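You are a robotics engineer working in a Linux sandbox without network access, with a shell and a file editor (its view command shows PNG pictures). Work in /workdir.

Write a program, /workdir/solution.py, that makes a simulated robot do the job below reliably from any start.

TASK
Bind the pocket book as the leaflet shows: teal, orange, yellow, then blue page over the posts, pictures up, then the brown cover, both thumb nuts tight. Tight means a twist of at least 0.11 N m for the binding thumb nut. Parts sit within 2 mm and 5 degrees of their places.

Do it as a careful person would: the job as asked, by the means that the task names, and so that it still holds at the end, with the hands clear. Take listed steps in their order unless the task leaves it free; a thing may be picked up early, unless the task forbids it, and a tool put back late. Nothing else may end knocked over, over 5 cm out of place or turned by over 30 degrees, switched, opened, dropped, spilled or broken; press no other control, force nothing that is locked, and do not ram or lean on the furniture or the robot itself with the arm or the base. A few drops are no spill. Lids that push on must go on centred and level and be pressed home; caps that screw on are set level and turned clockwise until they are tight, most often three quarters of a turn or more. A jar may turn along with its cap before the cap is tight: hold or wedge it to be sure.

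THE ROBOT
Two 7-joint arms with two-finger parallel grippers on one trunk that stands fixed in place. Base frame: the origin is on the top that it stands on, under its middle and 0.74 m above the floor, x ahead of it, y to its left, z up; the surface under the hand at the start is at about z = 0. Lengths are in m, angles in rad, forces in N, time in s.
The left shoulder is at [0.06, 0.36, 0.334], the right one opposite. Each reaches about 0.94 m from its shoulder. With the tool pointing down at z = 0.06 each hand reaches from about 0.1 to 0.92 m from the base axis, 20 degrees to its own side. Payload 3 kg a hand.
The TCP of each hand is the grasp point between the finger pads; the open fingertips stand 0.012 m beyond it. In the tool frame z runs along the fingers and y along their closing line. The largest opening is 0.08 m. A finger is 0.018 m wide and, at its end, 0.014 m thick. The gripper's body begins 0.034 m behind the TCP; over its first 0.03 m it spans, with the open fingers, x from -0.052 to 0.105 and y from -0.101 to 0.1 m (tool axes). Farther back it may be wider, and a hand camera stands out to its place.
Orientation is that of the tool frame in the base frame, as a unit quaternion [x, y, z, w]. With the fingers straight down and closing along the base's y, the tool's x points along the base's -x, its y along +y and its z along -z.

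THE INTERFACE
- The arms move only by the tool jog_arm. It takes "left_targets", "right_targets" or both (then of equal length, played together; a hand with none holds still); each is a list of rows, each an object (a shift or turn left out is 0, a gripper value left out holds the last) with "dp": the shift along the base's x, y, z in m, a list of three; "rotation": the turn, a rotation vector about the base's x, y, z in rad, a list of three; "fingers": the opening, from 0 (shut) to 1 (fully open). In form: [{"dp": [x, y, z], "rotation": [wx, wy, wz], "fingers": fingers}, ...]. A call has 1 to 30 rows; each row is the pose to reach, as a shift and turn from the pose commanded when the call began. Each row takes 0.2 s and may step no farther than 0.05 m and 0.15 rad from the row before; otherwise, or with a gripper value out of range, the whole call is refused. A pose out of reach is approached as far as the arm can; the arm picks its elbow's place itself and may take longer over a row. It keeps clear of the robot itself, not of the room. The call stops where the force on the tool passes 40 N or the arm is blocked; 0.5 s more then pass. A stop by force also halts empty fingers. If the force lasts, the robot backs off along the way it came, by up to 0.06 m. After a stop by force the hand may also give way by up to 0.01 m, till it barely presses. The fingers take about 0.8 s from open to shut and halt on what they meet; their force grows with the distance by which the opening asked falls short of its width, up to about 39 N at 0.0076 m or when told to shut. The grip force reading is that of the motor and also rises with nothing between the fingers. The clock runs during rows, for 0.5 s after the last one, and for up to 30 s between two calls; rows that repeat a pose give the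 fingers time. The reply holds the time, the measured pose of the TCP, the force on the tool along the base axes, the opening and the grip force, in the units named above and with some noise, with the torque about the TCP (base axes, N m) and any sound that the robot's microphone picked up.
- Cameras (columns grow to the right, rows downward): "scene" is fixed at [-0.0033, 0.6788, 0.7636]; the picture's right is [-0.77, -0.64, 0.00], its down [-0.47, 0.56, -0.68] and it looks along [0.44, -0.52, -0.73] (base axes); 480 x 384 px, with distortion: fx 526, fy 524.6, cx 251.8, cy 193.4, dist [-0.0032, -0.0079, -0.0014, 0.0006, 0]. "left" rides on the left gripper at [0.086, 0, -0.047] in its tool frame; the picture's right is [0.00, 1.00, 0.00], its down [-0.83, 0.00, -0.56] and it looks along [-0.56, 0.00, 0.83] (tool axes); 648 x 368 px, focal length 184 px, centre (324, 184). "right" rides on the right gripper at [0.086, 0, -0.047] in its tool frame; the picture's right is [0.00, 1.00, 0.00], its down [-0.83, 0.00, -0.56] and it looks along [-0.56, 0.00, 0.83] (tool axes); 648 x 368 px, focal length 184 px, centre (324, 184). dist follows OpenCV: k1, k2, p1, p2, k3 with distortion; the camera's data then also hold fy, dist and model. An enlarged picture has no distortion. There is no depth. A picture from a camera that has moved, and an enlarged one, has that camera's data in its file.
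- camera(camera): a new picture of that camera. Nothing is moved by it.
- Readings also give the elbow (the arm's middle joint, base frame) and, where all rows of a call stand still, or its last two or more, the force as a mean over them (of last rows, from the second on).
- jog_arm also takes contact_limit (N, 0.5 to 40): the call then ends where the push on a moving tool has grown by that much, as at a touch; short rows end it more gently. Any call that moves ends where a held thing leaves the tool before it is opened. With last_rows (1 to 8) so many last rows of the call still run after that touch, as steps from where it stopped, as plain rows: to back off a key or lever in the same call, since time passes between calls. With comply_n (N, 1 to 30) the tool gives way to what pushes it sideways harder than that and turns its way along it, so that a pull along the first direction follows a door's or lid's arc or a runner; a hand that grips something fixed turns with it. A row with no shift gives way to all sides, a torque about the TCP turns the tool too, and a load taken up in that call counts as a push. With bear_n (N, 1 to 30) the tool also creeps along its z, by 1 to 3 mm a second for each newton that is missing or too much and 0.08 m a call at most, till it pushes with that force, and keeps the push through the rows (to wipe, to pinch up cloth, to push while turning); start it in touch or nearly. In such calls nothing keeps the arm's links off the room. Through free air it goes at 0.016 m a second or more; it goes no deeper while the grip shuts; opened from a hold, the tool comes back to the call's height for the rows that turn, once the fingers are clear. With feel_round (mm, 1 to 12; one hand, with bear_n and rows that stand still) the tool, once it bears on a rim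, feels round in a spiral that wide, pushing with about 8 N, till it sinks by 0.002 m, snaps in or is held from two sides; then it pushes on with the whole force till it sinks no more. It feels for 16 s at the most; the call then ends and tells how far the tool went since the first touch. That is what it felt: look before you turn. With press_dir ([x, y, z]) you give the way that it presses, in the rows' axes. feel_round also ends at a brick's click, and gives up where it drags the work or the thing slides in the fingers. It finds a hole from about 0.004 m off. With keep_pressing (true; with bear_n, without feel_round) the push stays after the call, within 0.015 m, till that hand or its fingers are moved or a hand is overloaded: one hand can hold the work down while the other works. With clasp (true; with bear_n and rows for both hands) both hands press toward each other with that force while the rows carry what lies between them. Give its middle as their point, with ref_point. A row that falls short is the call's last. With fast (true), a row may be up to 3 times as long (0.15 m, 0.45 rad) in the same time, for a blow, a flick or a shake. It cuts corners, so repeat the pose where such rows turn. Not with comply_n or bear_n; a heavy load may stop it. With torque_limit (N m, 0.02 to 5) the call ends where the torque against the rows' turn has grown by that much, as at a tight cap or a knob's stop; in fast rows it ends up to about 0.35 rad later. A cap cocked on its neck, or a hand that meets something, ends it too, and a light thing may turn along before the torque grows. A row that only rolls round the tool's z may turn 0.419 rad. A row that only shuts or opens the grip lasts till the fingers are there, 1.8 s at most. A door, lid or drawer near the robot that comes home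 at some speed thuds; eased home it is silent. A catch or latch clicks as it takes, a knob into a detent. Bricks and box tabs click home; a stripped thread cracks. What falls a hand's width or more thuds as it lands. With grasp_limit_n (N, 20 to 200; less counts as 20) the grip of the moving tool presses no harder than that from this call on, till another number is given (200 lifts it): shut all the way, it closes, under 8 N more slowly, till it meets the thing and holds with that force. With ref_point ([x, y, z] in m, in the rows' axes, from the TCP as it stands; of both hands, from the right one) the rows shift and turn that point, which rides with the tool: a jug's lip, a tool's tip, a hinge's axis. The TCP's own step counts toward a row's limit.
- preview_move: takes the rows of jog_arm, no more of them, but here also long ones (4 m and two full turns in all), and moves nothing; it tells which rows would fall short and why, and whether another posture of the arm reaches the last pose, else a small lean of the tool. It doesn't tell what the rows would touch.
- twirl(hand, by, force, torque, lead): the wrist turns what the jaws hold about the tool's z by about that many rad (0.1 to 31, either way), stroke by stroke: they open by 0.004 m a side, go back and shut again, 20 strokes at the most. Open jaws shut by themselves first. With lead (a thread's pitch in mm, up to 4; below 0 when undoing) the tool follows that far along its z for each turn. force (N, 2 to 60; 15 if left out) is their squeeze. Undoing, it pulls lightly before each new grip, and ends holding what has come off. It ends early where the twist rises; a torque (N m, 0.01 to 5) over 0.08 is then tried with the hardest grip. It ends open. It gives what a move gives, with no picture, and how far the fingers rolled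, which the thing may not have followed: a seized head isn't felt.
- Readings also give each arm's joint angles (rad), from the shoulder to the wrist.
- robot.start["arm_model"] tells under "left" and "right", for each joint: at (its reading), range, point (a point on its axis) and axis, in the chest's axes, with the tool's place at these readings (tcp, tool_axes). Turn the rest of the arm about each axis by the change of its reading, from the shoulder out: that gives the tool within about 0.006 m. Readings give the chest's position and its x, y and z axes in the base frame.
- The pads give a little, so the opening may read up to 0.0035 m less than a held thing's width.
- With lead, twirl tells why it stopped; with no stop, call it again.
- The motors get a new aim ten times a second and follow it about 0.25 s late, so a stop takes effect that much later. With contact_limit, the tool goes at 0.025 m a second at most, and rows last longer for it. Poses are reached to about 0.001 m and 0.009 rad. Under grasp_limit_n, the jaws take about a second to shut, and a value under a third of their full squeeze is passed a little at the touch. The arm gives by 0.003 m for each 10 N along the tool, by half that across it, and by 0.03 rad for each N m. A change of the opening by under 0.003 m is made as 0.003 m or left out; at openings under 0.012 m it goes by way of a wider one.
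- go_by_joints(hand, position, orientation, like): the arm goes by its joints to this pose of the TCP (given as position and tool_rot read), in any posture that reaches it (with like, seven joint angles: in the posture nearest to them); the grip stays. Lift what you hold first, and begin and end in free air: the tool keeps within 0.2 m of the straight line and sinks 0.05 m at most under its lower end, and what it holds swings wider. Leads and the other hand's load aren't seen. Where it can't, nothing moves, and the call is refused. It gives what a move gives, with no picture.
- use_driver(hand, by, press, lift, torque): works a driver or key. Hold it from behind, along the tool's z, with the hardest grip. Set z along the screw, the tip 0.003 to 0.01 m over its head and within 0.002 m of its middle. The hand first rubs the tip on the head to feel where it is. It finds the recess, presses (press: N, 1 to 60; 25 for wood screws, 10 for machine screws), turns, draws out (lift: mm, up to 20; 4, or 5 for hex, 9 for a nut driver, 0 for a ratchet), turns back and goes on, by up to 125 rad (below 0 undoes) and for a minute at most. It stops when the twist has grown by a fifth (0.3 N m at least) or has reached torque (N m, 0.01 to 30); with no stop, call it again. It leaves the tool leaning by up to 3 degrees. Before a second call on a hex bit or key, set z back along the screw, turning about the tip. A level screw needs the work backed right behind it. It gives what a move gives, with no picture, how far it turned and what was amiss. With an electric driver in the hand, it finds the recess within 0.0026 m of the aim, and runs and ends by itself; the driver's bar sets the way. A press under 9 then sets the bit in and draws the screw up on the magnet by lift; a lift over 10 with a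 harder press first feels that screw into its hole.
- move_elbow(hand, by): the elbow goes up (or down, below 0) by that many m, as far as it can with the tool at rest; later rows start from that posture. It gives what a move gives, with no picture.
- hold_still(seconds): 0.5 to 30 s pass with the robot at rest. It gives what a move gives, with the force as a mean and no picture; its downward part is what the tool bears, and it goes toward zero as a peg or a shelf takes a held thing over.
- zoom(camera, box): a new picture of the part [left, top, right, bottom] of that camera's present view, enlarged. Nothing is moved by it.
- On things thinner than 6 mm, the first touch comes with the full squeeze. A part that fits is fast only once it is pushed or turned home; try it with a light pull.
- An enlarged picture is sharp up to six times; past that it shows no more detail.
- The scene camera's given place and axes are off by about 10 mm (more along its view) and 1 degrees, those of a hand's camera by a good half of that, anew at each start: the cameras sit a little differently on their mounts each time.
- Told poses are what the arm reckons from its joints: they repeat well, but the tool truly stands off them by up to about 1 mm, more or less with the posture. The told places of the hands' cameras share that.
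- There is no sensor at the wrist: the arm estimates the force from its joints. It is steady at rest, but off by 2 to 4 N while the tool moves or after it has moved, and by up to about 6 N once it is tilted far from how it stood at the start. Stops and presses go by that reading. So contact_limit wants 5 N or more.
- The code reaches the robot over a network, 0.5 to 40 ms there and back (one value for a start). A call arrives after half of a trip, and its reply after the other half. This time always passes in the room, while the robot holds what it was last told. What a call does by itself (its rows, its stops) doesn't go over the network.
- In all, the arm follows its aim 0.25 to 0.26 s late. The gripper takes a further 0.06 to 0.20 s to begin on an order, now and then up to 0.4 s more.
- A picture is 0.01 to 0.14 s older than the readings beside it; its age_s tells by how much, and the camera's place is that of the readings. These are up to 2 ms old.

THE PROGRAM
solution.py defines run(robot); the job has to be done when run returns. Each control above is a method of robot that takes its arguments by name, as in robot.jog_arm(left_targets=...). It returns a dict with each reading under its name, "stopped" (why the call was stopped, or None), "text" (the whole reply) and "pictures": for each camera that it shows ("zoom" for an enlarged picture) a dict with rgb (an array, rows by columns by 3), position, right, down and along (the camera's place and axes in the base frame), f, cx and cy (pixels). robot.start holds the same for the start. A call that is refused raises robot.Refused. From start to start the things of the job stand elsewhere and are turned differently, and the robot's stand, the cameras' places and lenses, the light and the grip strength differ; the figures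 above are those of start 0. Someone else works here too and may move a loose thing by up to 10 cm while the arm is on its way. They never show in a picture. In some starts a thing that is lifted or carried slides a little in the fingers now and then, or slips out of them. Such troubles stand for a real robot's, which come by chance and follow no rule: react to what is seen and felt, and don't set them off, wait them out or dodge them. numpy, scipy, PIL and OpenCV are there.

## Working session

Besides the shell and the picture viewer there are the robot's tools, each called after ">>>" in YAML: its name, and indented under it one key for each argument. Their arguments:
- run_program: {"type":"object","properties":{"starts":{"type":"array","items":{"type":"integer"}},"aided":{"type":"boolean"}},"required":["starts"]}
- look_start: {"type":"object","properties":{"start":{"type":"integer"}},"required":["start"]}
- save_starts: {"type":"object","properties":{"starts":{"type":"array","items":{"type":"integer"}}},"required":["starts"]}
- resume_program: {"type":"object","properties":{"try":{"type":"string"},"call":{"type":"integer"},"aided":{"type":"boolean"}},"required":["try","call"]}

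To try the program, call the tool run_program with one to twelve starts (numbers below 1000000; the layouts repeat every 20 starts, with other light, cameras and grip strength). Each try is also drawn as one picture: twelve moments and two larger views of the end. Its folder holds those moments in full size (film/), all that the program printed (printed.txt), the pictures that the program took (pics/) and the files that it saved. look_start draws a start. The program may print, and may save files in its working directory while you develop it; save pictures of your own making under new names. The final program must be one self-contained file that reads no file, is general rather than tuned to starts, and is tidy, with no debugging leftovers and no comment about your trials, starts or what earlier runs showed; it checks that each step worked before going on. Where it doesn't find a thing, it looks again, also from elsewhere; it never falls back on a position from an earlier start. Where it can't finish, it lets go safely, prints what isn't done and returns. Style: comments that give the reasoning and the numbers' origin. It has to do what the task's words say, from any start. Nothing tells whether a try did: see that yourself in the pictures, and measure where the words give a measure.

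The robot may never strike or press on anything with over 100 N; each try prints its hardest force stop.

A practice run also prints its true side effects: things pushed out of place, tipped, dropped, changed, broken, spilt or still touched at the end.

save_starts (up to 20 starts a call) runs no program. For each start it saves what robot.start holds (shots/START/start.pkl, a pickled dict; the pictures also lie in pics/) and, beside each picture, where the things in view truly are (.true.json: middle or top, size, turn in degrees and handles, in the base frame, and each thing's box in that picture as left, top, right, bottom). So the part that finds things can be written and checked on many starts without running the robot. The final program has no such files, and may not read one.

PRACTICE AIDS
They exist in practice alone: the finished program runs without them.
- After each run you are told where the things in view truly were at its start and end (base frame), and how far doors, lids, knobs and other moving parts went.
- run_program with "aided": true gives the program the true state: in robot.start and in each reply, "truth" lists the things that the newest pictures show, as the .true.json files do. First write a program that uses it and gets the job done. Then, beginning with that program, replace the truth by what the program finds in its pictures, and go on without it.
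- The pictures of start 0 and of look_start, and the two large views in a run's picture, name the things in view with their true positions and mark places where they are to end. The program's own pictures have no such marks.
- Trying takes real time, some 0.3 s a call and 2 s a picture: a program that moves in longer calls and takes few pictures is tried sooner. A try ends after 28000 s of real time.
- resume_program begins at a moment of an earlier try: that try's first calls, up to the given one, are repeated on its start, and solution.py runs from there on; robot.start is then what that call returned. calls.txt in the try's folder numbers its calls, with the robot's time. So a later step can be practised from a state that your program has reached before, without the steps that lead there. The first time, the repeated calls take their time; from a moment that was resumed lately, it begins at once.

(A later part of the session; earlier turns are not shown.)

```bash
cd /workdir && sed -n 266,310p src/f_job.py && cat src/d_hand.py
```

```text
        room = Thing("room", [cylinder((0, 0), 70, (1, 40))])
        spots = [nut.place + (x, y, 0) for x in np.arange(-10, 11) * 0.02 for y in np.arange(-10, 11) * 0.02]
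        for spot in sorted(spots, key=lambda spot: np.linalg.norm(spot - nut.place)):
            room.pose = level((*spot[:2], self.ground(spot, nut)))
            if not (all(abs(self.ground(point, nut) - room.place[2]) < MM for point in room.points[:40:5])
                    and room.place[2] < (BOARD_TOP + 2) * MM
                    and all(room.distance(thing) > 0 for thing in self.things(nut))):
                continue
            regrip = tool(room.place + 18 * MM * UP, hand.bearing(spot))
            if not (all(hand.reaches(raised(regrip, up)) for up in (-0.03, 0.08))
                    and self.is_roomy(hand, pose((0.03, 0, 0)) @ regrip)):
                continue
            for yaw in sorted(hand.bearing(spot) + np.arange(-3, 7) / 2, key=lambda y: abs(y - hand.heading(hand.aim))):
                goal = tool((0, 0, 0), yaw, tilt)
                lowest = min(part.points[:, 2].min() for part in (nut.at(goal @ hand.grip), hand.fingers.at(goal)))
                goal = pose(room.place - (*(goal @ hand.grip)[:2, 3], lowest - 1.2 * MM)) @ goal
                if (hand.reaches(goal) and hand.reaches(raised(goal, 0.06))
                        and self.is_clear(hand, goal, NUT_OPENING, [nut])):
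                    dev_note("stand", p6(goal @ hand.grip), round(tilt, 2))  #DEV
                    return self.put_down(hand, goal)
        raise Setback("there is no place to stand the nut")

    def offer_nut(self, nut, post):
        """Put the held nut on a post. False if it doesn't sit true in the fingers."""
        hand = self.right
        slack = np.array([0.7 * MM, 0.7 * MM, 0.7 * MM, 0.05, 0.05, 0.01])
        tip = (POST_TOP - stack_height(self.bound)) * MM

        def over_post(height):
            upright = tool((0, 0, 0), hand.bearing(self.post_foot(post)) + STROKE[0])
            return pose(self.post_foot(post) + height * UP - (upright @ hand.grip)[:3, 3]) @ upright

        self.travel(hand, over_post(tip + 14 * MM), step=0.03)
        for _ in range(3):
            self.measure_load(hand, slack)
            dev_note("held nut", p6(hand.grip), round(lean_of(nut.pose), 3))  #DEV
            if lean_of(nut.pose) > 0.07 or np.linalg.norm(hand.grip[:2, 3]) > 4 * MM or hand.grip[2, 3] > 22 * MM:
                return False
            views = [hand.look(self.book)]
            if not self.track_book(views, 3 * MM):
                raise Setback("the book has moved")
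            self.track_posts(views)
            hand.go(over_post(tip + 2 * MM))
            # The nut slides about 3 mm down the post before the thread stops it.
            hand.feel(over_post(tip - 6 * MM), step=1.5 * MM, pressing=True)


# ---------------------------------------------------------------- the hands

class Setback(Exception):
    """A step didn't work; the hand withdraws, looks again and tries anew."""


class Cramped(Setback):
    """The fingers find no room at a thing."""


class Hand:
    """One arm with its gripper and camera."""

    FULL_OPENING = 0.08

    def __init__(self, robot, side):
        self.robot, self.side = robot, side
        self.sense = 1 if side == "right" else -1   # the left arm's joints are mirrored
        self.load, self.grip = None, None   # the thing in the grip, and its pose in the tool frame
        self.source = None                  # where that thing was taken from
        self.shut = False
        self.read(robot.start)
        self.aim, self.landings = self.pose.copy(), 0
        self.lens = View(robot.start["pictures"][side], self)
        self.mount = inverse(self.pose) @ self.lens.told
        self.correction = np.eye(4)
        self.wood = None
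        self.surveys = 0
        self.palm = make_palm().at(np.eye(4))
        self.model = {key: np.array(value, float) for key, value in robot.start["arm_model"][side].items()}
        self.chest = np.array(robot.start["chest position"])
        self.shoulder = self.chest + self.model["point"][0]

    def read(self, reply):
        side = self.side
        self.pose = pose(reply[f"{side}_position"], Rotation.from_quat(reply[f"{side}_tool_rot"]).as_rotvec())
        self.opening = reply[f"{side}_gripper_width"]
        self.fingers = make_fingers(self.opening).at(np.eye(4))
        self.force = np.array(reply.get(f"{side}_mean force", reply[f"{side}_contact_force"]))
        self.angles, self.elbow = np.array(reply[f"{side}_joint angles"]), np.array(reply[f"{side}_elbow"])
        self.stopped = reply.get("stopped")
        if self.load:
            self.load.pose = self.pose @ self.grip

    def bearing(self, point):
        """The direction from the shoulder to a point."""
        return np.arctan2(*(point - self.shoulder)[1::-1])

    def heading(self, frame):
        """A tool pose's yaw, counted so that the wrist needn't pass its stop
        between any two. The middle of its range lies 0.8 rad off the bearing."""
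        middle = self.bearing(frame[:3, 3]) + 0.8 * self.sense
        return middle + wrap(yaw_of(frame @ tool((0, 0, 0))) - middle)

    def posture(self, angles, goal, elbow_up):
        """The joint angles nearest to some that bring the tool to a pose, and the
        elbow's place; None if there are none. With elbow_up, joint 3 is kept at 0."""
        model, straight = self.model, 0.3 * elbow_up * np.eye(7)[2]
        for _ in range(25):
            frame, points, axes = pose(self.chest), [], []
            for point, axis, angle in zip(model["point"], unit(model["axis"]), angles - model["at"]):
                points.append(carry(frame, point))
                axes.append(frame[:3, :3] @ axis)
                joint = pose(point, angle * axis)
                joint[:3, 3] -= joint[:3, :3] @ point
                frame = frame @ joint
            tip = carry(frame, model["tcp"])
            turn = turn_of(goal[:3, :3] @ model["tool_axes"] @ frame[:3, :3].T)
            error = np.array([*(goal[:3, 3] - tip), *(0.3 * turn), -straight @ angles])
            if np.abs(error).max() < MM:
                return angles, points[3]
            slopes = np.vstack([np.cross(axes, tip - np.array(points)).T, 0.3 * np.transpose(axes), straight])
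            step = slopes.T @ np.linalg.solve(slopes @ slopes.T + 1e-4 * np.eye(7), error)
            angles = angles + step / max(1, 2 * np.abs(step).max())
        return None, None

    def reaches(self, goal):
        """Whether the arm gets to a pose with its elbow up and its joints well
        inside their ranges. In other postures the elbow swings out into the room."""
        bearing, (low, high) = self.bearing(goal[:3, 3]), self.model["range"].T
        guess = np.array([self.sense * bearing, 0.3, 0, 2.4, 0, 0.8, self.sense * (bearing - self.heading(goal))])
        angles, _ = self.posture(guess, goal, True)
        return angles is not None and (np.minimum(angles - low, high - angles) > (0.2, 0.2, 0.2, 0.06, 2, 0.55, 0.4)).all()

    def elbow_path(self, rows):
        """Where the elbow will pass on some rows, given that the robot moves its joints as little as it can."""
        angles, path = self.angles, [self.elbow]
        for row in rows:
            angles, elbow = self.posture(angles, row, False)
            if angles is None:
                break
            path.append(elbow)

    def way(self, start, goal, step):
        """The rows from one pose to another."""
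        shift, yaw = goal[:3, 3] - start[:3, 3], self.heading(goal) - self.heading(start)
        count = int(np.ceil(abs(yaw) / 0.41))
        upright = np.linalg.norm(start[:3, 2] + UP) + np.linalg.norm(goal[:3, 2] + UP) < 0.03
        if upright and abs(yaw) > 0.15 and np.linalg.norm(shift) < count * MM:
            # A roll about the tool's own z may go at 0.419 rad a row, other turns at 0.15.
            turns = [start @ level((0, 0, 0), -yaw * k / count) for k in range(1, count + 1)]
        else:
            rest = turn_of(inverse(start) @ level((0, 0, 0), -yaw) @ goal)
            angle = np.linalg.norm(rest + yaw * start[2, :3])
            angle = max(angle, np.linalg.norm(rest + yaw * goal[2, :3]))
            count = int(np.ceil(max(np.linalg.norm(shift) / step, angle / 0.135, 1)))
            turns = [level((0, 0, 0), yaw * k / count) @ start @ pose(turn=rest * k / count)
                     for k in range(1, count + 1)]
        for k, row in enumerate(turns, 1):
            row[:3, 3] = start[:3, 3] + shift * k / count
        return turns

    def rows(self, goals, step=0.04):
        """The rows through some poses. The arm lags and would cut corners, so each pose comes twice."""
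        rows = [self.aim]
        for goal in goals:
            rows += self.way(rows[-1], goal, step)
            rows.append(rows[-1])
        return rows[1:]

    def targets(self, rows):
        """Rows as the robot takes them. Past half a turn, a rotation vector must go on growing."""
        turn, targets = np.zeros(3), []
        for row in rows:
            short = turn_of(row @ inverse(self.aim))
            turn = min(short, short - 2 * np.pi * unit(short), key=lambda way: np.linalg.norm(way - turn))
            targets.append({"dp": (row[:3, 3] - self.aim[:3, 3]).tolist(), "rotation": turn.tolist()})
        return targets

    def can_pass(self, *goals):
        """Whether the robot expects to get through some poses; it keeps wide of its own arms."""
        rows = self.rows(goals)
        rows = rows[::-1 - len(rows) // 31][::-1]   # a call has 30 rows at most
        reply = self.robot.preview_move(**{f"{self.side}_targets": self.targets(rows)})
        return "fall short" not in reply["text"]

    def move(self, *goals, step=0.04, opening=None, pressing=False, **limits):
        """Go through poses in straight lines. False if the robot stopped or fell short.

        Rows count from the pose last commanded, which the robot doesn't tell and
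        changes at a stop. So that pose is learned again from where the next moves
        land, unless they are pressing and so land short on purpose."""
        rows = self.rows(goals, step)
        for first in range(0, len(rows), 30):
            targets = self.targets(rows[first:first + 30])
            if opening is not None:
                targets[0]["fingers"], self.shut = opening / self.FULL_OPENING, False
            reply = self.robot.jog_arm(**{f"{self.side}_targets": targets}, **limits)
            self.read(reply)
            self.aim = rows[first:first + 30][-1]
            miss = inverse(self.aim) @ self.pose
            if not self.stopped and "out of reach" in reply["text"] and (
                    np.linalg.norm(miss[:3, 3]) > 2 * MM or np.linalg.norm(turn_of(miss)) > 0.02):
                self.stopped = "its goal is out of reach"
            dev_move(self, self.aim, reply)  #DEV
            if self.stopped:
                self.aim, self.landings = self.pose.copy(), 0
                return False
        if not pressing:
            self.landings = min(self.landings + 1, 6) if np.linalg.norm(miss[:3, 3]) < 3 * MM else 1
            self.aim = self.aim @ pose(miss[:3, 3] / self.landings, turn_of(miss) / self.landings)
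        return True

    def go(self, *goals, **options):
        """A move through free air, which has to arrive."""
        if not self.move(*goals, **options):
            raise Setback(f"the {self.side} hand was stopped: {self.stopped}")
        if np.linalg.norm((self.pose - goals[-1])[:3, 3]) > 10 * MM:
            raise Setback(f"the {self.side} hand fell short of its goal")

    def feel(self, goal, step=5 * MM, **options):
        """A slow move that ends at a touch; True if there was none. The force
        reading is off by up to 4 N in motion, so a touch is 7 N."""
        return self.move(goal, step=step, contact_limit=7, **options)

    def set_fingers(self, opening, squeeze=200):
        row = {"fingers": opening / self.FULL_OPENING}
        self.read(self.robot.jog_arm(**{f"{self.side}_targets": [row]}, grasp_limit_n=squeeze))
        self.shut = opening == 0

    def grasp(self, width, squeeze):
        """Shut on a thing of known width. The pads give, so the opening may read 3.5 mm less."""
        self.set_fingers(0, squeeze)
        if not -3.5 * MM < self.opening - width < 1.5 * MM:
            raise Setback(f"the {self.side} hand's grip reads {self.opening:.4f} m instead of {width:.4f} m")

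    def raise_elbow(self, drift):
        """Moving as little as it can, the arm lets its elbow drift sideways, which shows
        in joint 3. Puts the elbow up again if that is more than drift; True if it did."""
        if abs(self.angles[2]) < drift:
            return False
        dev_note("   swivel", self.side, self.angles, self.elbow)  #DEV
        self.read(self.robot.move_elbow(hand=self.side, by=0.3))
        dev_note("   raised", self.angles, self.elbow, p6(inverse(self.aim) @ self.pose))  #DEV
        return True

    def camera_to(self, point, distance, yaw, tilt):
        """The tool pose that has a point in the middle of the camera's picture."""
        camera = tool((0, 0, 0), yaw, tilt) @ self.mount @ self.correction
        return tool(point - carry(camera, (0, 0, distance)), yaw, tilt)

    def picture(self, box):
        size = self.lens.rgb.shape[1::-1]
        box = [int(np.clip(value, 0, limit)) for value, limit in zip(box, size * 2)]
        reply = self.robot.zoom(camera=self.side, box=box)
        body = Thing("body", self.palm.blocks[:1])
        view = View(reply["pictures"]["zoom"], self, [self.fingers.at(self.pose), body.at(self.pose)])
        dev_view(self, view, reply)  #DEV
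        return view

    def look(self, *things, margin=8 * MM):
        """An enlarged picture of where some things are believed to be."""
        self.lens.told = self.pose @ self.mount
        pixels, depth = self.lens.project(np.concatenate([thing.points for thing in things]))
        border = (margin * self.lens.f / depth)[:, None]
        size = np.array(self.lens.rgb.shape[1::-1])
        # Past six times an enlargement shows no more, so no box is smaller than a sixth.
        low = np.clip((pixels - border).min(0), 0, size * 5 / 6)
        high = np.clip((pixels + border).max(0), size / 6, size)
        middle, half = (low + high) / 2, np.maximum((high - low) / 2, size / 12)
        return self.picture([*(middle - half), *(middle + half)])
```

```bash
cd /workdir && cat src/e_bench.py
```

```text
# ---------------------------------------------------------------- the bench

# A thing counts as seen where this share of its edges is borne out. Right fits
# reach 0.6 to 0.9; outlines laid anywhere else stay under about 0.4.
SEEN = 0.5

# Where the cameras survey the bench from, in turn, and where an idle hand waits:
# all above the leaflet's top, and the waiting places beyond the other hand's work.
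STATIONS = {"left": [(0.42, 0.10), (0.37, 0.20), (0.38, 0.02)],
            "right": [(0.38, -0.12), (0.36, 0.02), (0.40, -0.25)]}
STATION_HEIGHT = 0.41
RESTS = {"left": tool((0.36, 0.50, 0.33), 0, 0.6), "right": tool((0.50, -0.30, 0.40))}
# The bench stands in a corner, whose walls lie this far behind and to the right of the board's middle.
CORNER = np.array([0.40, -0.75])
# Leaned by this much, a hand's camera looks straight down.
CAMERA_DOWN = 0.6
# A nut that seems to lean by less stands upright: it can rest no nearer to upright than 0.3 rad.
UPRIGHT = 0.15


class Bench:
    """What is known of the things on the bench, and the ways to look at them
    and to move among them."""

    def __init__(self, robot):
        self.left, self.right = Hand(robot, "left"), Hand(robot, "right")
        self.board, self.leaflet = make_board(), None
        self.bound, self.book = 0, make_book(0)   # how many layers are on the posts, and the whole stack
        self.posts = None                         # the posts' own pose: the layers have play on them
        self.home = None                          # the book's place on the mat
        self.sheets = {name: make_sheet(name) for name in ORDER}   # those still to be bound
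        self.nuts, self.on_post = [], {}          # the nuts that lie about, and those on the posts

    def things(self, *but):
        every = [self.board, self.book, *self.sheets.values(), *self.nuts, *self.on_post.values()]
        return [thing for thing in every if thing.pose is not None and thing not in but]

    def ground(self, point, *but):
        """The height of the highest surface under a point."""
        heights = np.arange(0.06, 0, -MM / 2)
        line = np.column_stack([np.tile(point[:2], (len(heights), 1)), heights])
        return max(heights[thing.gap(line) <= 0].max(initial=0) for thing in self.things(*but))

    # ------------------------------------------------------------ moving

    def is_clear(self, hand, goal, opening, but=(), finger_room=MM):
        """Whether a hand at a pose keeps off the table, the things and the other hand."""
        fingers, palm = make_fingers(opening).at(goal), hand.palm.at(goal)
        return (all(part.points[:, 2].min() > room and all(part.distance(t) > room for t in self.things(*but))
                    for part, room in [(fingers, finger_room), (palm, 3 * MM)])
                and self.is_roomy(hand, goal))

    def is_roomy(self, hand, goal):
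        """Whether it keeps well off the large obstacles, whose shapes are only roughly known."""
        other = self.right if hand is self.left else self.left
        large = [other.palm.at(other.pose), other.fingers.at(other.pose), self.leaflet]
        parts = [hand.palm.at(goal), hand.fingers.at(goal)]
        if self.home is not None:
            back, side = self.home[:2, 3] + CORNER
            # A ball of twine lies along the side wall.
            if any(part.points[:, 0].max() > back - 0.02 or part.points[:, 1].min() < side + 0.08 for part in parts):
                return False
        return all(part.distance(thing) > 15 * MM for part in parts for thing in large if thing)

    def spares_elbow(self, hand, rows):
        """Whether the elbow, some 0.09 m thick on each side, stays off the side wall.
        Till the board is found, the wall may be as near as the robot's stand allows."""
        limit = -0.40 if self.home is None else self.home[1, 3] + CORNER[1] + 0.13
        path = hand.elbow_path(rows)[:, 1]
        if path.min() < min(limit, path[0] - 5 * MM): dev_note("   elbow would reach", round(path.min(), 3))  #DEV
        return path.min() > min(limit, path[0] - 5 * MM)

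    def route(self, hand, goal):
        """The poses to pass on the way to a goal, high enough to clear the book's
        posts and nuts; None if there is no way."""
        parts = [hand.fingers, hand.palm]
        parts += [hand.load.at(hand.grip)] if hand.load else []
        ceiling = max([thing.points[:, 2].max() for thing in self.things(hand.load)], default=0) + 7 * MM

        def over(frame):
            lowest = min(carry(frame, part.points)[:, 2].min() for part in parts)
            return raised(frame, max(0, ceiling - lowest))

        start, end = over(hand.aim), over(goal)
        middle = (start + end)[:3, 3] / 2
        # Where the straight way passes too near the leaflet, the hand does its turning
        # nearer the robot or higher up; too near the shoulder, it does so farther out.
        detours = [[]] + [[pose(middle + shift - frame[:3, 3]) @ frame for frame in (start, end)]
                          for shift in [(-0.05, 0, 0), (-0.1, 0, 0.05), (-0.05, 0, 0.2),
                                        (0.07, 0.03, 0), (0.14, 0.05, 0.1)]]
        for detour in detours:
            stops = [start, *detour, end]
            rows = [row for a, b in zip(stops, stops[1:]) for row in hand.way(a, b, 0.04)]
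            if all(self.is_roomy(hand, row) for row in rows[:-1]):
                sag = max(over(row)[2, 3] - row[2, 3] for row in rows)
                stops = [raised(stop, sag) for stop in stops]
                stops = [stop for stop in stops if not any(np.allclose(stop, p) for p in (hand.aim, goal))]
                if self.spares_elbow(hand, hand.rows([*stops, goal])) and hand.can_pass(*stops, goal):
                    return [*stops, goal]
        return None

    def visit(self, hand, goals, **options):
        """Go to the first of some poses that there is a way to. False if there is none."""
        for goal in islice(goals, 12):
            if np.linalg.norm((goal - hand.aim)[:3, 3]) > 0.15:
                hand.raise_elbow(0.6)
            stops = self.route(hand, goal) or hand.raise_elbow(0.2) and self.route(hand, goal)
            if stops:
                hand.go(*stops, **options)
                return True
            dev_note("   no way to", hand.side, p6(goal))  #DEV
        return False

    def travel(self, hand, goal, **options):
        if not self.visit(hand, [goal], **options):
            raise Setback(f"there is no clear way for the {hand.side} hand")

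    def rest(self, hand):
        if np.abs(hand.aim - RESTS[hand.side]).max() > 0.02:
            self.travel(hand, RESTS[hand.side])
            hand.raise_elbow(0.3)

    def viewpoints(self, hand, point, distance, tilts, cost):
        """Poses from which a hand's camera can look at a point, in the order of a cost."""
        poses = [hand.camera_to(point, distance, yaw, tilt)
                 for yaw in np.radians(np.arange(0, 360, 30)) for tilt in tilts]
        return (goal for goal in sorted(poses, key=cost)
                if hand.reaches(goal) and self.is_clear(hand, goal, hand.FULL_OPENING, finger_room=12 * MM))

    def look_round(self, hand, thing, distance, count, margin):
        """Close views of a thing from directions at least 25 degrees apart."""
        views = []
        while len(views) < count:
            goals = (goal for back in (0, 0.05, 0.1)
                     for goal in self.viewpoints(hand, thing.place, distance + back, (0, 0.3, CAMERA_DOWN),
                                                 lambda goal: len(hand.way(hand.aim, goal, 1)))
                     if all((goal @ hand.mount)[:3, 2] @ view.told[:3, 2] < 0.9 for view in views))
            if not self.visit(hand, goals, opening=hand.FULL_OPENING):
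                break
            views.append(hand.look(thing, margin=margin))
        if not views:
            raise Setback(f"the {hand.side} hand can't get a close look at the {thing.name}")
        return views

    # ------------------------------------------------------------ finding

    def overview(self, hand):
        """The bench from above: two enlarged halves and the whole picture."""
        x, y = STATIONS[hand.side][hand.surveys % len(STATIONS[hand.side])]
        hand.surveys += 1
        self.travel(hand, hand.camera_to((x, y, 0), STATION_HEIGHT, 0, CAMERA_DOWN), opening=hand.FULL_OPENING)
        size = hand.lens.rgb.shape[1::-1] * 2
        views = [hand.picture(np.multiply(box, size))
                 for box in [(0.02, 0.12, 0.6, 0.7), (0.4, 0.12, 0.98, 0.7), (0, 0, 1, 1)]]
        if hand.wood is None:
            # Most of such a picture is the bare table.
            hand.wood = np.median([np.median(tones(view.rgb)[..., 1:], (0, 1)) for view in views[:2]], 0)
        return views

    def spot(self, thing, chart, views):
        """Find the board, the book or a sheet in an overview, lying about flat."""
        name = ["back", *ORDER][self.bound] if thing is self.book else thing.name
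        shape = thing.blocks[0]
        places = chart.search(name, shape, 2)
        dev_note("spot", thing.name, [round(float(p[0]), 2) for p in places])  #DEV
        thing.pose = None
        if places[0][0] < 0.5:
            return False
        nearest = [min(views[:2], key=lambda view: abs(view.project(places[0][1][:3, 3])[0] - view.rgb.shape[1] / 2)[0])]
        top = shape.middle[2] + shape.half[2]
        rest = {self.board: 0, self.book: MAT_TOP * MM}.get(thing, RAIL_TOP * MM)
        guesses = [guess for score, place in places if score > places[0][0] - 0.1
                   for guess in sheet_guesses(along_sight(place, nearest[0], rest + top), top / MM)]
        best_fit(thing, guesses, FLAT, nearest, 4 * MM, [])
        return True

    def spot_nuts(self, views):
        """Note the loose nuts that an overview shows. Gives all places worth a close
        look, the likeliest first; gears and pages can look much like brass."""
        chart = Chart(views, level((0.35, -0.05, 15 * MM)), (0.7, 1.1), 1.5 * MM)
        self.nuts, found = [], []
        for score, place in chart.search("nut", make_nut().blocks[0], 80):
            point = place[:3, 3]
            sight = [point[None], views[0].frame[:3, 3]]
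            if score < 0.4 or any(nut.hides(*sight)[0] for nut in self.on_post.values()):
                continue
            on_sheet = any(thing.hides(*sight)[0] or thing.gap(point) < 12 * MM for thing in self.things(self.board))
            floor = self.ground(along_sight(place, views[0], self.ground(point))[:3, 3])
            nut = make_nut().at(raised(along_sight(place, views[0], floor + 11 * MM), -11 * MM))
            found.append((score - on_sheet, nut))
        found.sort(key=lambda entry: -entry[0])
        self.nuts = [nut for score, nut in found[:len(POSTS) - len(self.on_post)] if score > 0.6]
        dev_note("nuts", [(round(float(s), 2), np.round(n.place, 3).tolist()) for s, n in found[:4]])  #DEV
        return [nut for _, nut in found[:4]]

    def survey(self):
        """Find the board, the book, the leaflet and all loose things, and
        calibrate the left camera on the way."""
        hand = self.left
        views = self.overview(hand)
        chart = Chart(views, level((0.35, 0.1, 21 * MM)), (0.6, 1.2))
        if not (self.spot(self.board, chart, views) and self.spot(self.book, chart, views)):
            raise Setback("the back cover on its mat isn't to be seen")
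        self.leaflet = find_leaflet(Chart(views[2:], level(self.board.place + (0.26, 0, 0)), (0.3, 1.0), 4 * MM))
        self.calibrate(hand, views[:2])
        # The rails lie unevenly, and the back cover is laid out the same way round as they are.
        if self.board.pose[:3, 0] @ self.book.pose[:3, 0] < 0:
            self.board.pose = self.board.pose @ level((0, 0, 0), np.pi)
        chart = Chart(views, level((0.35, 0.1, 21 * MM)), (0.6, 1.2))
        for sheet in self.sheets.values():
            self.spot(sheet, chart, views)
        self.spot_nuts(views)

    def calibrate(self, hand, far_views=(), also=()):
        """Learn how a hand's camera really sits: only with the right mount do the
        mat and the book come out at one place from all sides. Four views are taken
        as differently turned and leaned as the arm allows, and one from each pose in also."""
        middle = hand.bearing(self.book.place) + 0.3 * hand.sense

        def views_like(yaw, tilt):
            return self.viewpoints(hand, self.book.place, 0.17, (0.3, 0.5, 0.7), lambda goal: (
                abs(hand.heading(goal) - middle - yaw) + abs(np.pi - lean_of(goal) - tilt)))

        choices = [views_like(*wanted) for wanted in [(-1.1, 0.3), (-0.4, 0.7), (0.4, 0.3), (1.1, 0.7)]]
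        views = [hand.look(self.book, margin=30 * MM) for goals in choices + [[goal] for goal in also]
                 if self.visit(hand, goals, opening=hand.FULL_OPENING)]
        if len(views) < 3:
            raise Setback(f"the {hand.side} hand can't get enough close looks at the book")
        things, slacks = [self.board, self.book], [FLAT, FLAT]
        heights = [thing.place[2] for thing in things] if hand is self.right else [0, MAT_TOP * MM]
        for reach in (12 * MM, 5 * MM, 2 * MM):
            for thing, height in zip(things, heights):
                thing.pose = level((*thing.place[:2], height), yaw_of(thing.pose))
            fit(things, slacks, views + list(far_views) * (reach < 3 * MM), reach, calibrate=True)
            if reach < 10 * MM:
                # From afar it is hard to tell on which side the posts are.
                best_fit(self.book, [self.book.pose @ level((0, 0, 0), yaw) for yaw in (0, np.pi)],
                         FLAT, views, MM, [])
        scores = [support(self.book, [view]) for view in views]
        dev_note("calibrated", hand.side, p6(hand.correction), np.round(scores, 2), self.book, self.board)  #DEV
        if min(scores) < SEEN:
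            hand.correction = np.eye(4)
            raise Setback(f"the {hand.side} camera's views of the book don't agree")
        self.track_posts(views)
        # The book's place is the middle of the mat. The two arms measure a little differently.
        self.home = level((*self.board.place[:2], self.book.place[2]), yaw_of(self.board.pose))
        if abs(self.home[2, 3] - MAT_TOP * MM) > 3 * MM:
            self.home[2, 3] = MAT_TOP * MM

    def track(self, thing, views, slack, reach):
        """Refit a thing that should be about where it was. False, and no change, if it isn't."""
        twin, others = thing.at(thing.pose), self.things(thing, self.board)
        fit([twin], [slack], views, reach, others)
        score = support(twin, views, others)
        dev_note("track", round(score, 2), "moved", p6(inverse(thing.pose) @ twin.pose), twin)  #DEV
        if score >= SEEN:
            thing.pose = twin.pose
        return score >= SEEN

    def track_posts(self, views):
        posts = Thing("posts", post_blocks(stack_height(self.bound))).at(self.book.pose)
        fit([posts], [np.array([0.3 * MM, 0.3 * MM, 0.1 * MM, 1e-3, 1e-3, 0.005])], views, 0.6 * MM,
            self.things(self.book, self.board))
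        self.posts = level(posts.place, yaw_of(posts.pose))
        dev_note("posts", p6(inverse(self.book.pose) @ self.posts), p6(self.posts))  #DEV

    def shift_book(self, frame):
        """Note that the book, with the nuts on it, is at a new pose."""
        change = frame @ inverse(self.book.pose)
        self.book.pose, self.posts = frame, change @ self.posts
        for nut in self.on_post.values():
            nut.pose = change @ nut.pose

    def track_book(self, views, reach=2 * MM):
        """One view hardly tells a thing's height, so a book on the mat starts from the mat's."""
        twin = self.book.at(level(self.book.place, yaw_of(self.book.pose)))
        if abs(twin.place[2] - self.home[2, 3]) < 3 * MM:
            twin.place[2] = self.home[2, 3]
        others = self.things(self.book, self.board)
        fit([twin], [FLAT], views, reach, others)
        score = support(twin, views, others)
        dev_note("book", round(score, 2), "moved", p6(inverse(self.book.pose) @ twin.pose), twin)  #DEV
        if score >= SEEN:
            self.shift_book(twin.pose)
        return score >= SEEN

    def find_book(self, hand):
        """Measure the book from close by; if it isn't where it was, look for it from above."""
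        views = self.look_round(hand, self.book, 0.16, 2, 15 * MM)
        if not self.track_book(views, 5 * MM):
            before, far = self.book.pose, self.overview(hand)
            found = self.spot(self.book, Chart(far, level((0.35, 0.1, 30 * MM)), (0.6, 1.2)), far)
            guess, self.book.pose = self.book.pose, before
            if not found:
                raise Setback("the book isn't to be seen")
            self.shift_book(guess)
            views = self.look_round(hand, self.book, 0.16, 2, 15 * MM)
            twin = self.book.at(guess)
            guesses = [raised(guess, drop * MM) @ level((0, 0, 0), yaw) for drop in (0, -10, -19) for yaw in (0, np.pi)]
            if best_fit(twin, guesses, LOOSE, views, 6 * MM, self.things(self.book, self.board)) < SEEN:
                raise Setback("the book can't be made out")
            self.shift_book(twin.pose)
        self.track_posts(views)

    def find_sheet(self, sheet):
        """Look for a sheet that has dropped or been moved, and check on the others."""
        hand = self.left
        views = self.overview(hand)
        chart = Chart(views, level((0.35, 0.1, 21 * MM)), (0.6, 1.2))
        if not self.spot(sheet, chart, views):
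            raise Setback(f"the {sheet.name} sheet isn't to be seen")
        for other in self.sheets.values():
            if other is not sheet and (other.pose is None or support(other, views[:2], [sheet], MM) < SEEN):
                self.spot(other, chart, views)
        self.spot_nuts(views)
        views = self.look_round(hand, sheet, 0.18, 2, 25 * MM)
        chart = Chart(views[:1], level(sheet.place + THICKNESS[sheet.name] * MM * UP), (0.22, 0.22))
        guesses = [guess for _, place in chart.search(sheet.name, sheet.blocks[0], 2)
                   for guess in sheet_guesses(place, THICKNESS[sheet.name], leaning=True)]
        score = best_fit(sheet, guesses, LOOSE, views, 6 * MM, [])
        dev_note("found", round(score, 2), sheet)  #DEV
        if score < SEEN:
            raise Setback(f"the {sheet.name} sheet can't be made out")
        for other in self.sheets.values():
            if other is not sheet and other.pose is not None:
                self.track(other, views, FLAT, 3 * MM)

    def find_nut(self, hint=None):
        """A loose nut, measured from close by. A hint says where one was last seen."""
        hand = self.right
        for nut in [hint] if hint else self.spot_nuts(self.overview(hand)):
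            views = self.look_round(hand, nut, 0.14, 2, 22 * MM)
            chart = Chart(views[:1], level(nut.place + 9 * MM * UP), (0.08, 0.08), MM)
            middle = chart.search("nut", nut.blocks[0], 1)[0][1][:3, 3]
            twin = nut.at(nut.pose)
            score = best_fit(twin, nut_guesses(middle), np.array([0.008, 0.008, 0.008, 0.4, 0.4, 0.01]),
                             views, 3 * MM, [], enough=0.76)
            dev_note("found", round(score, 2), twin)  #DEV
            if score > 0.6 and all(np.linalg.norm(twin.place - n.place) > 15 * MM for n in self.on_post.values()):
                floor = self.ground(twin.place, *self.nuts)
                if lean_of(twin.pose) < UPRIGHT and abs(twin.place[2] - floor) < 2.5 * MM:
                    twin.pose = level((*twin.place[:2], floor))
                self.nuts = [twin] + [n for n in self.nuts if n is not nut and np.linalg.norm(n.place - twin.place) > 0.02]
                return twin
        raise Setback("no loose nut is to be seen")
```

```bash
cd /workdir && cat dev/hooks.py dev/build.py dev/x_nuts.py && grep -v "posts \[\| track \| book 0\." runs/038_start9/dbg.txt | cut -c1-170 | head -150
```

```text
# ---------------------------------------------------------------- DEV hooks
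import pickle as _pk, traceback as _tb, time as _time
np.set_printoptions(precision=2, suppress=True, linewidth=220)
_D = dict(out=None, truth=None, clock=0, calls=0, views=[], elbow={}, job=None)
class _Stop(Exception): pass
def p6(T): return np.r_[T[:3, 3] * 1000, np.degrees(turn_of(T))]
def _true(thing):
    if not _D['truth'] or thing.pose is None: return ''
    key = {'book': 'back', 'board': 'board'}.get(thing.name, thing.name)
    c = [t for t in _D['truth'] if key in t['name']]
    if not c: return ''
    mid = carry(thing.pose, {'nut': (0, 0, .007), 'book': (0, 0, .0137), 'board': (0, 0, .0095), 'brown': (0, 0, .002)}.get(thing.name, (0, -.004, .0015)))
    t = min(c, key=lambda t: np.linalg.norm(t['centre'] - mid))
    return ' err%s%s tilt %d/%d' % (np.round((mid - t['centre']) * 1000, 1), '' if key == 'nut' else ' yaw %.1f' % np.degrees(wrap(yaw_of(thing.pose) - np.radians(t['yaw'] + 90))), np.degrees(lean_of(thing.pose)) + .5, t['tilt'])
def dev_note(*a):
    a = ['%s@%s%s' % (x.name, None if x.pose is None else np.round(p6(x.pose), 1), _true(x)) if isinstance(x, Thing) else x for x in a]
    print('%3d %5.1f' % (_D['calls'], _D['clock']), *a, file=_D['out'], flush=True)
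def dev_rel(nut):
    T = _D['truth']
    if not T: return ''
    n = [t for t in T if 'nut' in t['name']]; b = [t for t in T if 'back' in t['name']]
    if not n or not b: return ''
    n = min(n, key=lambda t: np.linalg.norm((t['centre'] - nut.place)[:2]))
    return 'rel %d nz %.0f book %d' % ((n['yaw'] - b[0]['yaw']) % 360, n['centre'][2] * 1000, b[0]['yaw'] + 90)
def dev_view(hand, view, reply):
    j = _D['job']
    _D['views'].append(dict(call=_D['calls'], side=hand.side, told=view.told, f=view.f, centre=view.centre, tool=hand.pose, opening=hand.opening, correction=hand.correction, wood=hand.wood,
                            truth=reply.get('truth'), bound=j.bound, things=[(t.name, t.pose.copy()) for t in j.things()], leaflet=j.leaflet and j.leaflet.pose, posts=j.posts))
def dev_stroke(job, squeeze, widths):
    r = ''
    if _D['truth'] and DEV_REL:
        job.right.robot.zoom(camera='right', box=[270, 150, 378, 211]); n = min(job.on_post.values(), key=lambda n: np.linalg.norm(n.place - job.right.pose[:3, 3])); r = dev_rel(n)
    dev_note('   stroke', squeeze, ' '.join('%.1f' % (w * 1000) for w in widths), r)
DEV_REL = True
def dev_move(hand, goal, reply):
    if 'out of reach' in reply['text']: dev_note('   OOR', [l for l in reply['text'].splitlines() if 'out of reach' in l][0][:200])
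    miss = (hand.pose - goal)[:3, 3] * 1000
    if hand.stopped or np.linalg.norm(miss) > 4: dev_note('   move', hand.side, 'at', p6(hand.pose), 'miss', miss, 'F', hand.force, str(hand.stopped)[:110])
def dev_stage(job, stage):
    dev_note('STAGE', stage, job.leaflet or '', 'cpu %.0f' % _time.process_time())
    if stage in DEV_STOP: raise _Stop()
    if stage in DEV_HOOK: DEV_HOOK[stage](job)
class _Robot:
    def __init__(s, r):
        s._r, s.Refused, s.start = r, r.Refused, dict(r.start); _D['truth'] = r.start.get('truth')
        if 'left' not in (r.start.get('pictures') or {}):
            s.start['pictures'] = {h: r.camera(camera=h)['pictures'][h] for h in ('left', 'right')}
    def __getattr__(s, name):
        def call(**kw):
            try: r = getattr(s._r, name)(**kw)
            except s.Refused as e: dev_note('REFUSED', name, e); raise
            _D['calls'] += 1; _D['clock'] = r.get('clock', _D['clock'])
            if r.get('truth'): _D['truth'] = r['truth']
            for k in r:
                if any(w in k for w in ('sound', 'heard', 'leant', 'crack', 'click', 'thud', 'microphone')): dev_note('   SOUND', k, str(r[k])[:100])
                elif k not in _D.setdefault('keys', set()) and not any(w in k for w in ('times;', 'stopped in', 'fall short', 'every row', 'joints allow')): _D['keys'].add(k); _D['calls'] > 1 and dev_note('   newkey', k, str(r[k])[:100])
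            if name == 'preview_move' and 'fall short' in r['text']: dev_note('   preview', r['text'][:170])
            for h in ('left', 'right'):
                if h + '_elbow' in r:
                    e = np.array(r[h + '_elbow']); m = _D['elbow'].setdefault(h, [e.copy(), e.copy()]); np.minimum(m[0], e, m[0]); np.maximum(m[1], e, m[1])
            return r
        return call
_run, _init = run, Binder.__init__
def _init2(s, robot): _init(s, robot); _D['job'] = s
Binder.__init__ = _init2
DEV_STOP, DEV_HOOK = (), {}
def run(robot):
    _D['out'] = open('dbg.txt', 'w')
    try: _run(_Robot(robot))
    except _Stop: pass
    except Exception: dev_note('CRASH', _tb.format_exc()); print('CRASH')
    dev_note('END elbows', _D['elbow'], 'cpu %.0f' % _time.process_time())
    _pk.dump(_D['views'], open('views.pkl', 'wb'))
"""build.py final | dev [extra.py ...] ['python line']"""
import sys,glob,os
src=''.join(open(f).read() for f in sorted(glob.glob('/workdir/src/*.py')))
if sys.argv[1]=='final': src=''.join(l for l in src.splitlines(True) if '#DEV' not in l)
else:
    src+=open('/workdir/dev/hooks.py').read()
    for a in sys.argv[2:]: src+='\n'+(open(a).read() if os.path.exists(a) else a)+'\n'
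compile(src,'solution.py','exec'); open('/workdir/solution.py','w').write(src); print(len(src.splitlines()),'lines')
# resume after the pages
def _work(self):
    R=self.right
    if R.pose[2,3]<0.1:
        R.set_fingers(0.034); R.move(raised(R.pose,0.0),pressing=True); R.aim=R.pose.copy(); R.go(raised(R.aim,0.06))
    self.rest(R)
    self.bound, self.book, self.sheets = 5, make_book(5), {}
    self.persist(self.left, lambda anew: self.survey(), 3)
    self.rest(self.left)
    dev_stage(self, "nuts")
    self.persist(self.right, lambda anew: self.ready_right(), 3)
    for post in DEV_POSTS: self.check_post(post)
    self.nuts=[n for n in self.nuts if self.book.gap(n.place)>0.02]
    for post in range(len(POSTS)):
        self.persist(self.right, lambda anew: self.fit_nut(post, anew), 2)
    dev_stage(self, "tighten")
    for post in (0, 1, 0):
        self.persist(self.right, lambda anew: self.tighten(post, anew), 1)
    self.persist(self.right, self.put_book_back, 2)
Binder.work = _work
DEV_POSTS=[0]
 10 289.0 spot board [0.99, 0.9]
 10 289.0 spot book [1.04, 0.79]
 22 303.7 calibrated left [ 1.63 -2.03 -4.57  0.36 -0.65 -0.33] [0.75 0.8  0.77 0.75] book@[305.3 127.6  18.5  -0.9  -0.1  -0. ] err[ 0.2 -0.2 -0.8] yaw -0.0 tilt 1/0 boa
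 22 303.7 nuts [(1.7, [0.205, 0.047, 0.0]), (0.56, [0.582, 0.228, 0.0]), (0.55, [0.644, 0.197, 0.0]), (0.48, [0.655, 0.073, 0.0])]
 24 319.8 STAGE nuts leaflet@[528.5  67.9   0.    1.  -60.    1.8] cpu 19
 39 328.2    preview right hand would fall short: row 7, 8, 9, 10 (row 7: the arm would meet the other arm; short by 0.003 m and 0.07 rad; no clear posture reaches the la
 40 328.2    preview right hand would fall short: row 8, 9, 10, 11, 12, 13, 14, 15 (row 8: the arm would meet the other arm; short by 0.0 m and 0.157 rad; no clear postur
 41 328.2    preview right hand would fall short: row 7, 8, 9, 10, 11, 12, 13, 14, 15, 16, 17, 18, 19 (row 7: the arm would meet the other arm; short by 0.0 m and 0.157 r
 42 328.2    preview right hand would fall short: row 18, 19, 20, 21, 22, 23, 24 (row 18: the arm would meet the other arm; short by 0.019 m and 0.0 rad; no clear posture
 43 328.2    preview right hand would fall short: row 15, 16, 17 (row 15: the arm would meet the other arm; short by 0.007 m and 0.0 rad; no clear posture reaches the las
 44 328.2    preview right hand would fall short: row 19, 20, 21, 22 (row 19: the arm would meet the other arm; short by 0.013 m and 0.0 rad; no clear posture reaches the
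 44 328.2    swivel right [ 0.7   0.56  0.48  1.93 -0.43  1.04 -0.14] [ 0.21 -0.18  0.56]
 45 329.6    newkey right hand out of reach, approached as far as the arm can row 1
 45 329.6    raised [ 0.86  0.52  0.31  1.93 -0.33  1.02 -0.2 ] [ 0.19 -0.17  0.57] [ 0.22  0.1  -0.29  0.01  0.19 -0.14]
 46 329.6    preview right hand would fall short: row 7, 8, 9, 10 (row 7: the arm would meet the other arm; short by 0.003 m and 0.07 rad; no clear posture reaches the la
 47 329.6    preview right hand would fall short: row 8, 9, 10, 11, 12, 13, 14, 15 (row 8: the arm would meet the other arm; short by 0.0 m and 0.157 rad; no clear postur
 48 329.6    preview right hand would fall short: row 7, 8, 9, 10, 11, 12, 13, 14, 15, 16, 17, 18, 19 (row 7: the arm would meet the other arm; short by 0.0 m and 0.157 r
 49 329.6    preview right hand would fall short: row 18, 19, 20, 21, 22, 23, 24 (row 18: the arm would meet the other arm; short by 0.019 m and 0.0 rad; no clear posture
 50 329.6    preview right hand would fall short: row 15, 16, 17 (row 15: the arm would meet the other arm; short by 0.007 m and 0.0 rad; no clear posture reaches the las
 51 329.6    preview right hand would fall short: row 19, 20, 21, 22 (row 19: the arm would meet the other arm; short by 0.013 m and 0.0 rad; no clear posture reaches the
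 51 329.6    no way to right [259.9  154.81  95.89 154.7  -41.45  56.47]
 60 338.5 calibrated right [ 8.44 -3.12 -5.66  0.37  0.2   0.42] [0.69 0.74 0.75 0.67 0.63 0.7 ] book@[303.9 127.5  18.3  -0.4   0.2  -0.4] err[-1.1 -0.4 -1. ] yaw -0.4 t
 66 358.2 book miss 14.9
 72 369.1 gap -0.53 rel 156 nz 46 book 0
 73 370.2 book miss 15.4
 73 370.2    swivel right [ 0.34  0.57  0.82  2.2  -0.7   0.66 -2.37] [ 0.25 -0.23  0.57]
 74 371.8    raised [ 0.92  0.4   0.25  2.24 -0.19  0.53 -2.72] [ 0.16 -0.19  0.59] [ 0.27 -0.4  -0.    0.09 -0.14  0.09]
 80 379.3 nuts [(1.54, [0.202, 0.048, 0.0]), (0.52, [0.587, 0.023, 0.0]), (0.46, [0.59, 0.003, 0.0]), (0.43, [0.548, 0.241, 0.0])]
 86 387.2 found 0.83 nut@[203.1  46.9  -0.3  -0.6  -0.6  -0. ] err[-1.   0.  -0.3] tilt 1/0
 90 390.9 grip [ -0.   0.  18.   0. 180.   0.] 0.038 at [ 203.36   46.85   17.22   -0.   -179.14   -0.34]
 98 403.2 held nut [  -1.84   -1.51   17.91   -0.18 -178.86   -0.27] 0.021
101 406.6    move right at [343.8  143.    60.5  166.71  67.87   0.  ] miss [-0.29 -0.36  3.27] F [-1.6 -1.3  0.9] stopped in row 7 (right hand): the force on the tool ch
101 406.6 offered 2.73 stopped in row 7 (right hand): the force on the tool changed by as much as was asked; the commanded pose now lies on the row's line, as far along a
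105 409.8 gap 4.54 rel 24 nz 51 book 0
113 420.6 gap 5.38 rel 147 nz 50 book -8
121 431.6 gap 4.52 rel 263 nz 49 book -9
128 441.3 gap 3.9 rel 17 nz 49 book -9
136 452.4 gap 3.55 rel 130 nz 48 book -9
144 463.3 gap 3.03 rel 244 nz 48 book -9
152 474.2 gap 2.5 rel 359 nz 47 book -9
159 483.8 gap 2.05 rel 114 nz 47 book -9
166 493.7 gap 1.42 rel 228 nz 46 book -9
167 495.3 STAGE tighten leaflet@[528.5  67.9   0.    1.  -60.    1.8] err[ -90.7  -52.2 -132.2] yaw 0.0 tilt 60/0 cpu 47
167 495.3 work pose [308.51 124.78  18.26   0.     0.    34.38] room 10
167 495.3 book miss 67.0
177 507.3 book miss 1.3
188 526.0 holding 59.1 [-2.22 -0.79  3.35] [0.27 0.32 0.58]
192 528.5 gap -0.04 rel 157 nz 46 book 34
202 539.2    stroke 20 20.9 20.9 20.9 20.9 20.9 20.9 20.9 20.9 rel 97 nz 46 book 34
214 550.5    stroke 20 20.9 20.9 20.9 20.9 20.9 20.9 20.9 20.9 20.9 rel 36 nz 46 book 34
225 562.4    stroke 20 20.9 20.9 20.9 20.9 20.9 20.9 20.9 20.9 rel 337 nz 45 book 34
237 573.7    stroke 20 20.9 20.9 20.9 20.9 20.9 20.9 20.9 20.9 20.9 rel 277 nz 45 book 34
248 585.5    stroke 20 20.9 20.9 21.2 21.4 21.2 20.9 21.2 21.4 rel 262 nz 45 book 34
256 592.7    stroke 36 20.9 20.7 20.9 20.7 20.9 rel 262 nz 45 book 34
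264 600.0    stroke 36 20.9 20.7 20.9 20.7 20.9 rel 262 nz 45 book 34
268 604.3 gap at end -0.35 rel 262 nz 45 book 34
273 611.1 work pose [ 308.51  124.78   18.26   -0.     -0.   -151.35] room 10
273 611.1 book miss 129.6
283 622.2 book miss 3.1
294 640.5 holding 51.5 [-0.55 -1.5   3.6 ] [0.27 0.32 0.58]
299 644.4 gap 0.67 rel 227 nz 46 book 209
303 648.2    stroke 20 21.2 21.2 rel 167 nz 46 book 209
308 653.4    stroke 20 21.2 21.2 rel 107 nz 46 book 209
313 658.6    stroke 20 21.2 21.2 rel 47 nz 46 book 209
318 663.8    stroke 20 21.2 21.2 rel 348 nz 46 book 209
323 669.0    stroke 20 21.2 20.9 rel 292 nz 46 book 209
335 680.1    stroke 20 20.9 20.9 20.9 20.9 20.9 20.9 20.9 20.9 20.9 rel 233 nz 45 book 209
346 691.9    stroke 20 20.9 20.9 20.9 20.9 20.9 20.9 20.9 20.9 rel 174 nz 45 book 209
358 703.2    stroke 20 20.9 20.9 20.9 20.9 20.9 20.9 20.9 20.9 20.9 rel 116 nz 45 book 209
369 714.8    stroke 20 20.9 20.9 20.9 20.9 20.9 20.9 21.4 21.2 rel 75 nz 45 book 209
377 722.0    stroke 36 20.9 20.7 20.9 20.7 20.9 rel 72 nz 45 book 209
385 729.1    stroke 36 20.9 20.7 20.9 20.7 20.9 rel 72 nz 45 book 209
389 733.0 gap at end -0.9 rel 72 nz 45 book 209
394 739.8 work pose [308.51 124.78  18.26   0.     0.    34.38] room 10
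394 739.8 book miss 129.6
404 754.2 book miss 2.0
415 772.8 holding 59.1 [-0.03 -2.34  2.71] [0.27 0.32 0.58]
420 776.7 gap -0.14 rel 262 nz 46 book 34
430 787.5    stroke 20 21.4 20.9 21.2 21.4 21.2 20.9 21.2 21.4 rel 261 nz 45 book 34
438 794.6    stroke 36 20.9 20.7 20.9 20.7 20.9 rel 261 nz 45 book 34
442 798.5 gap at end -0.38 rel 261 nz 45 book 34
447 805.5 book miss 43.1
457 815.9 book miss 0.4
460 821.0    swivel right [ 0.92 -0.47 -0.68  2.26 -0.3   1.27  0.39] [ 0.05 -0.46  0.64]
461 822.0    raised [ 0.81 -0.44 -0.58  2.26 -0.25  1.26  0.35] [ 0.04 -0.44  0.65] [-0.45  0.12 -0.32 -0.1   0.    0.19]
461 822.0 END elbows {'left': [array([0.04, 0.24, 0.58]), array([0.27, 0.37, 0.66])], 'right': [array([ 0.03, -0.46,  0.45]), array([ 0.26, -0.11,  0.66])]} cpu 57
```

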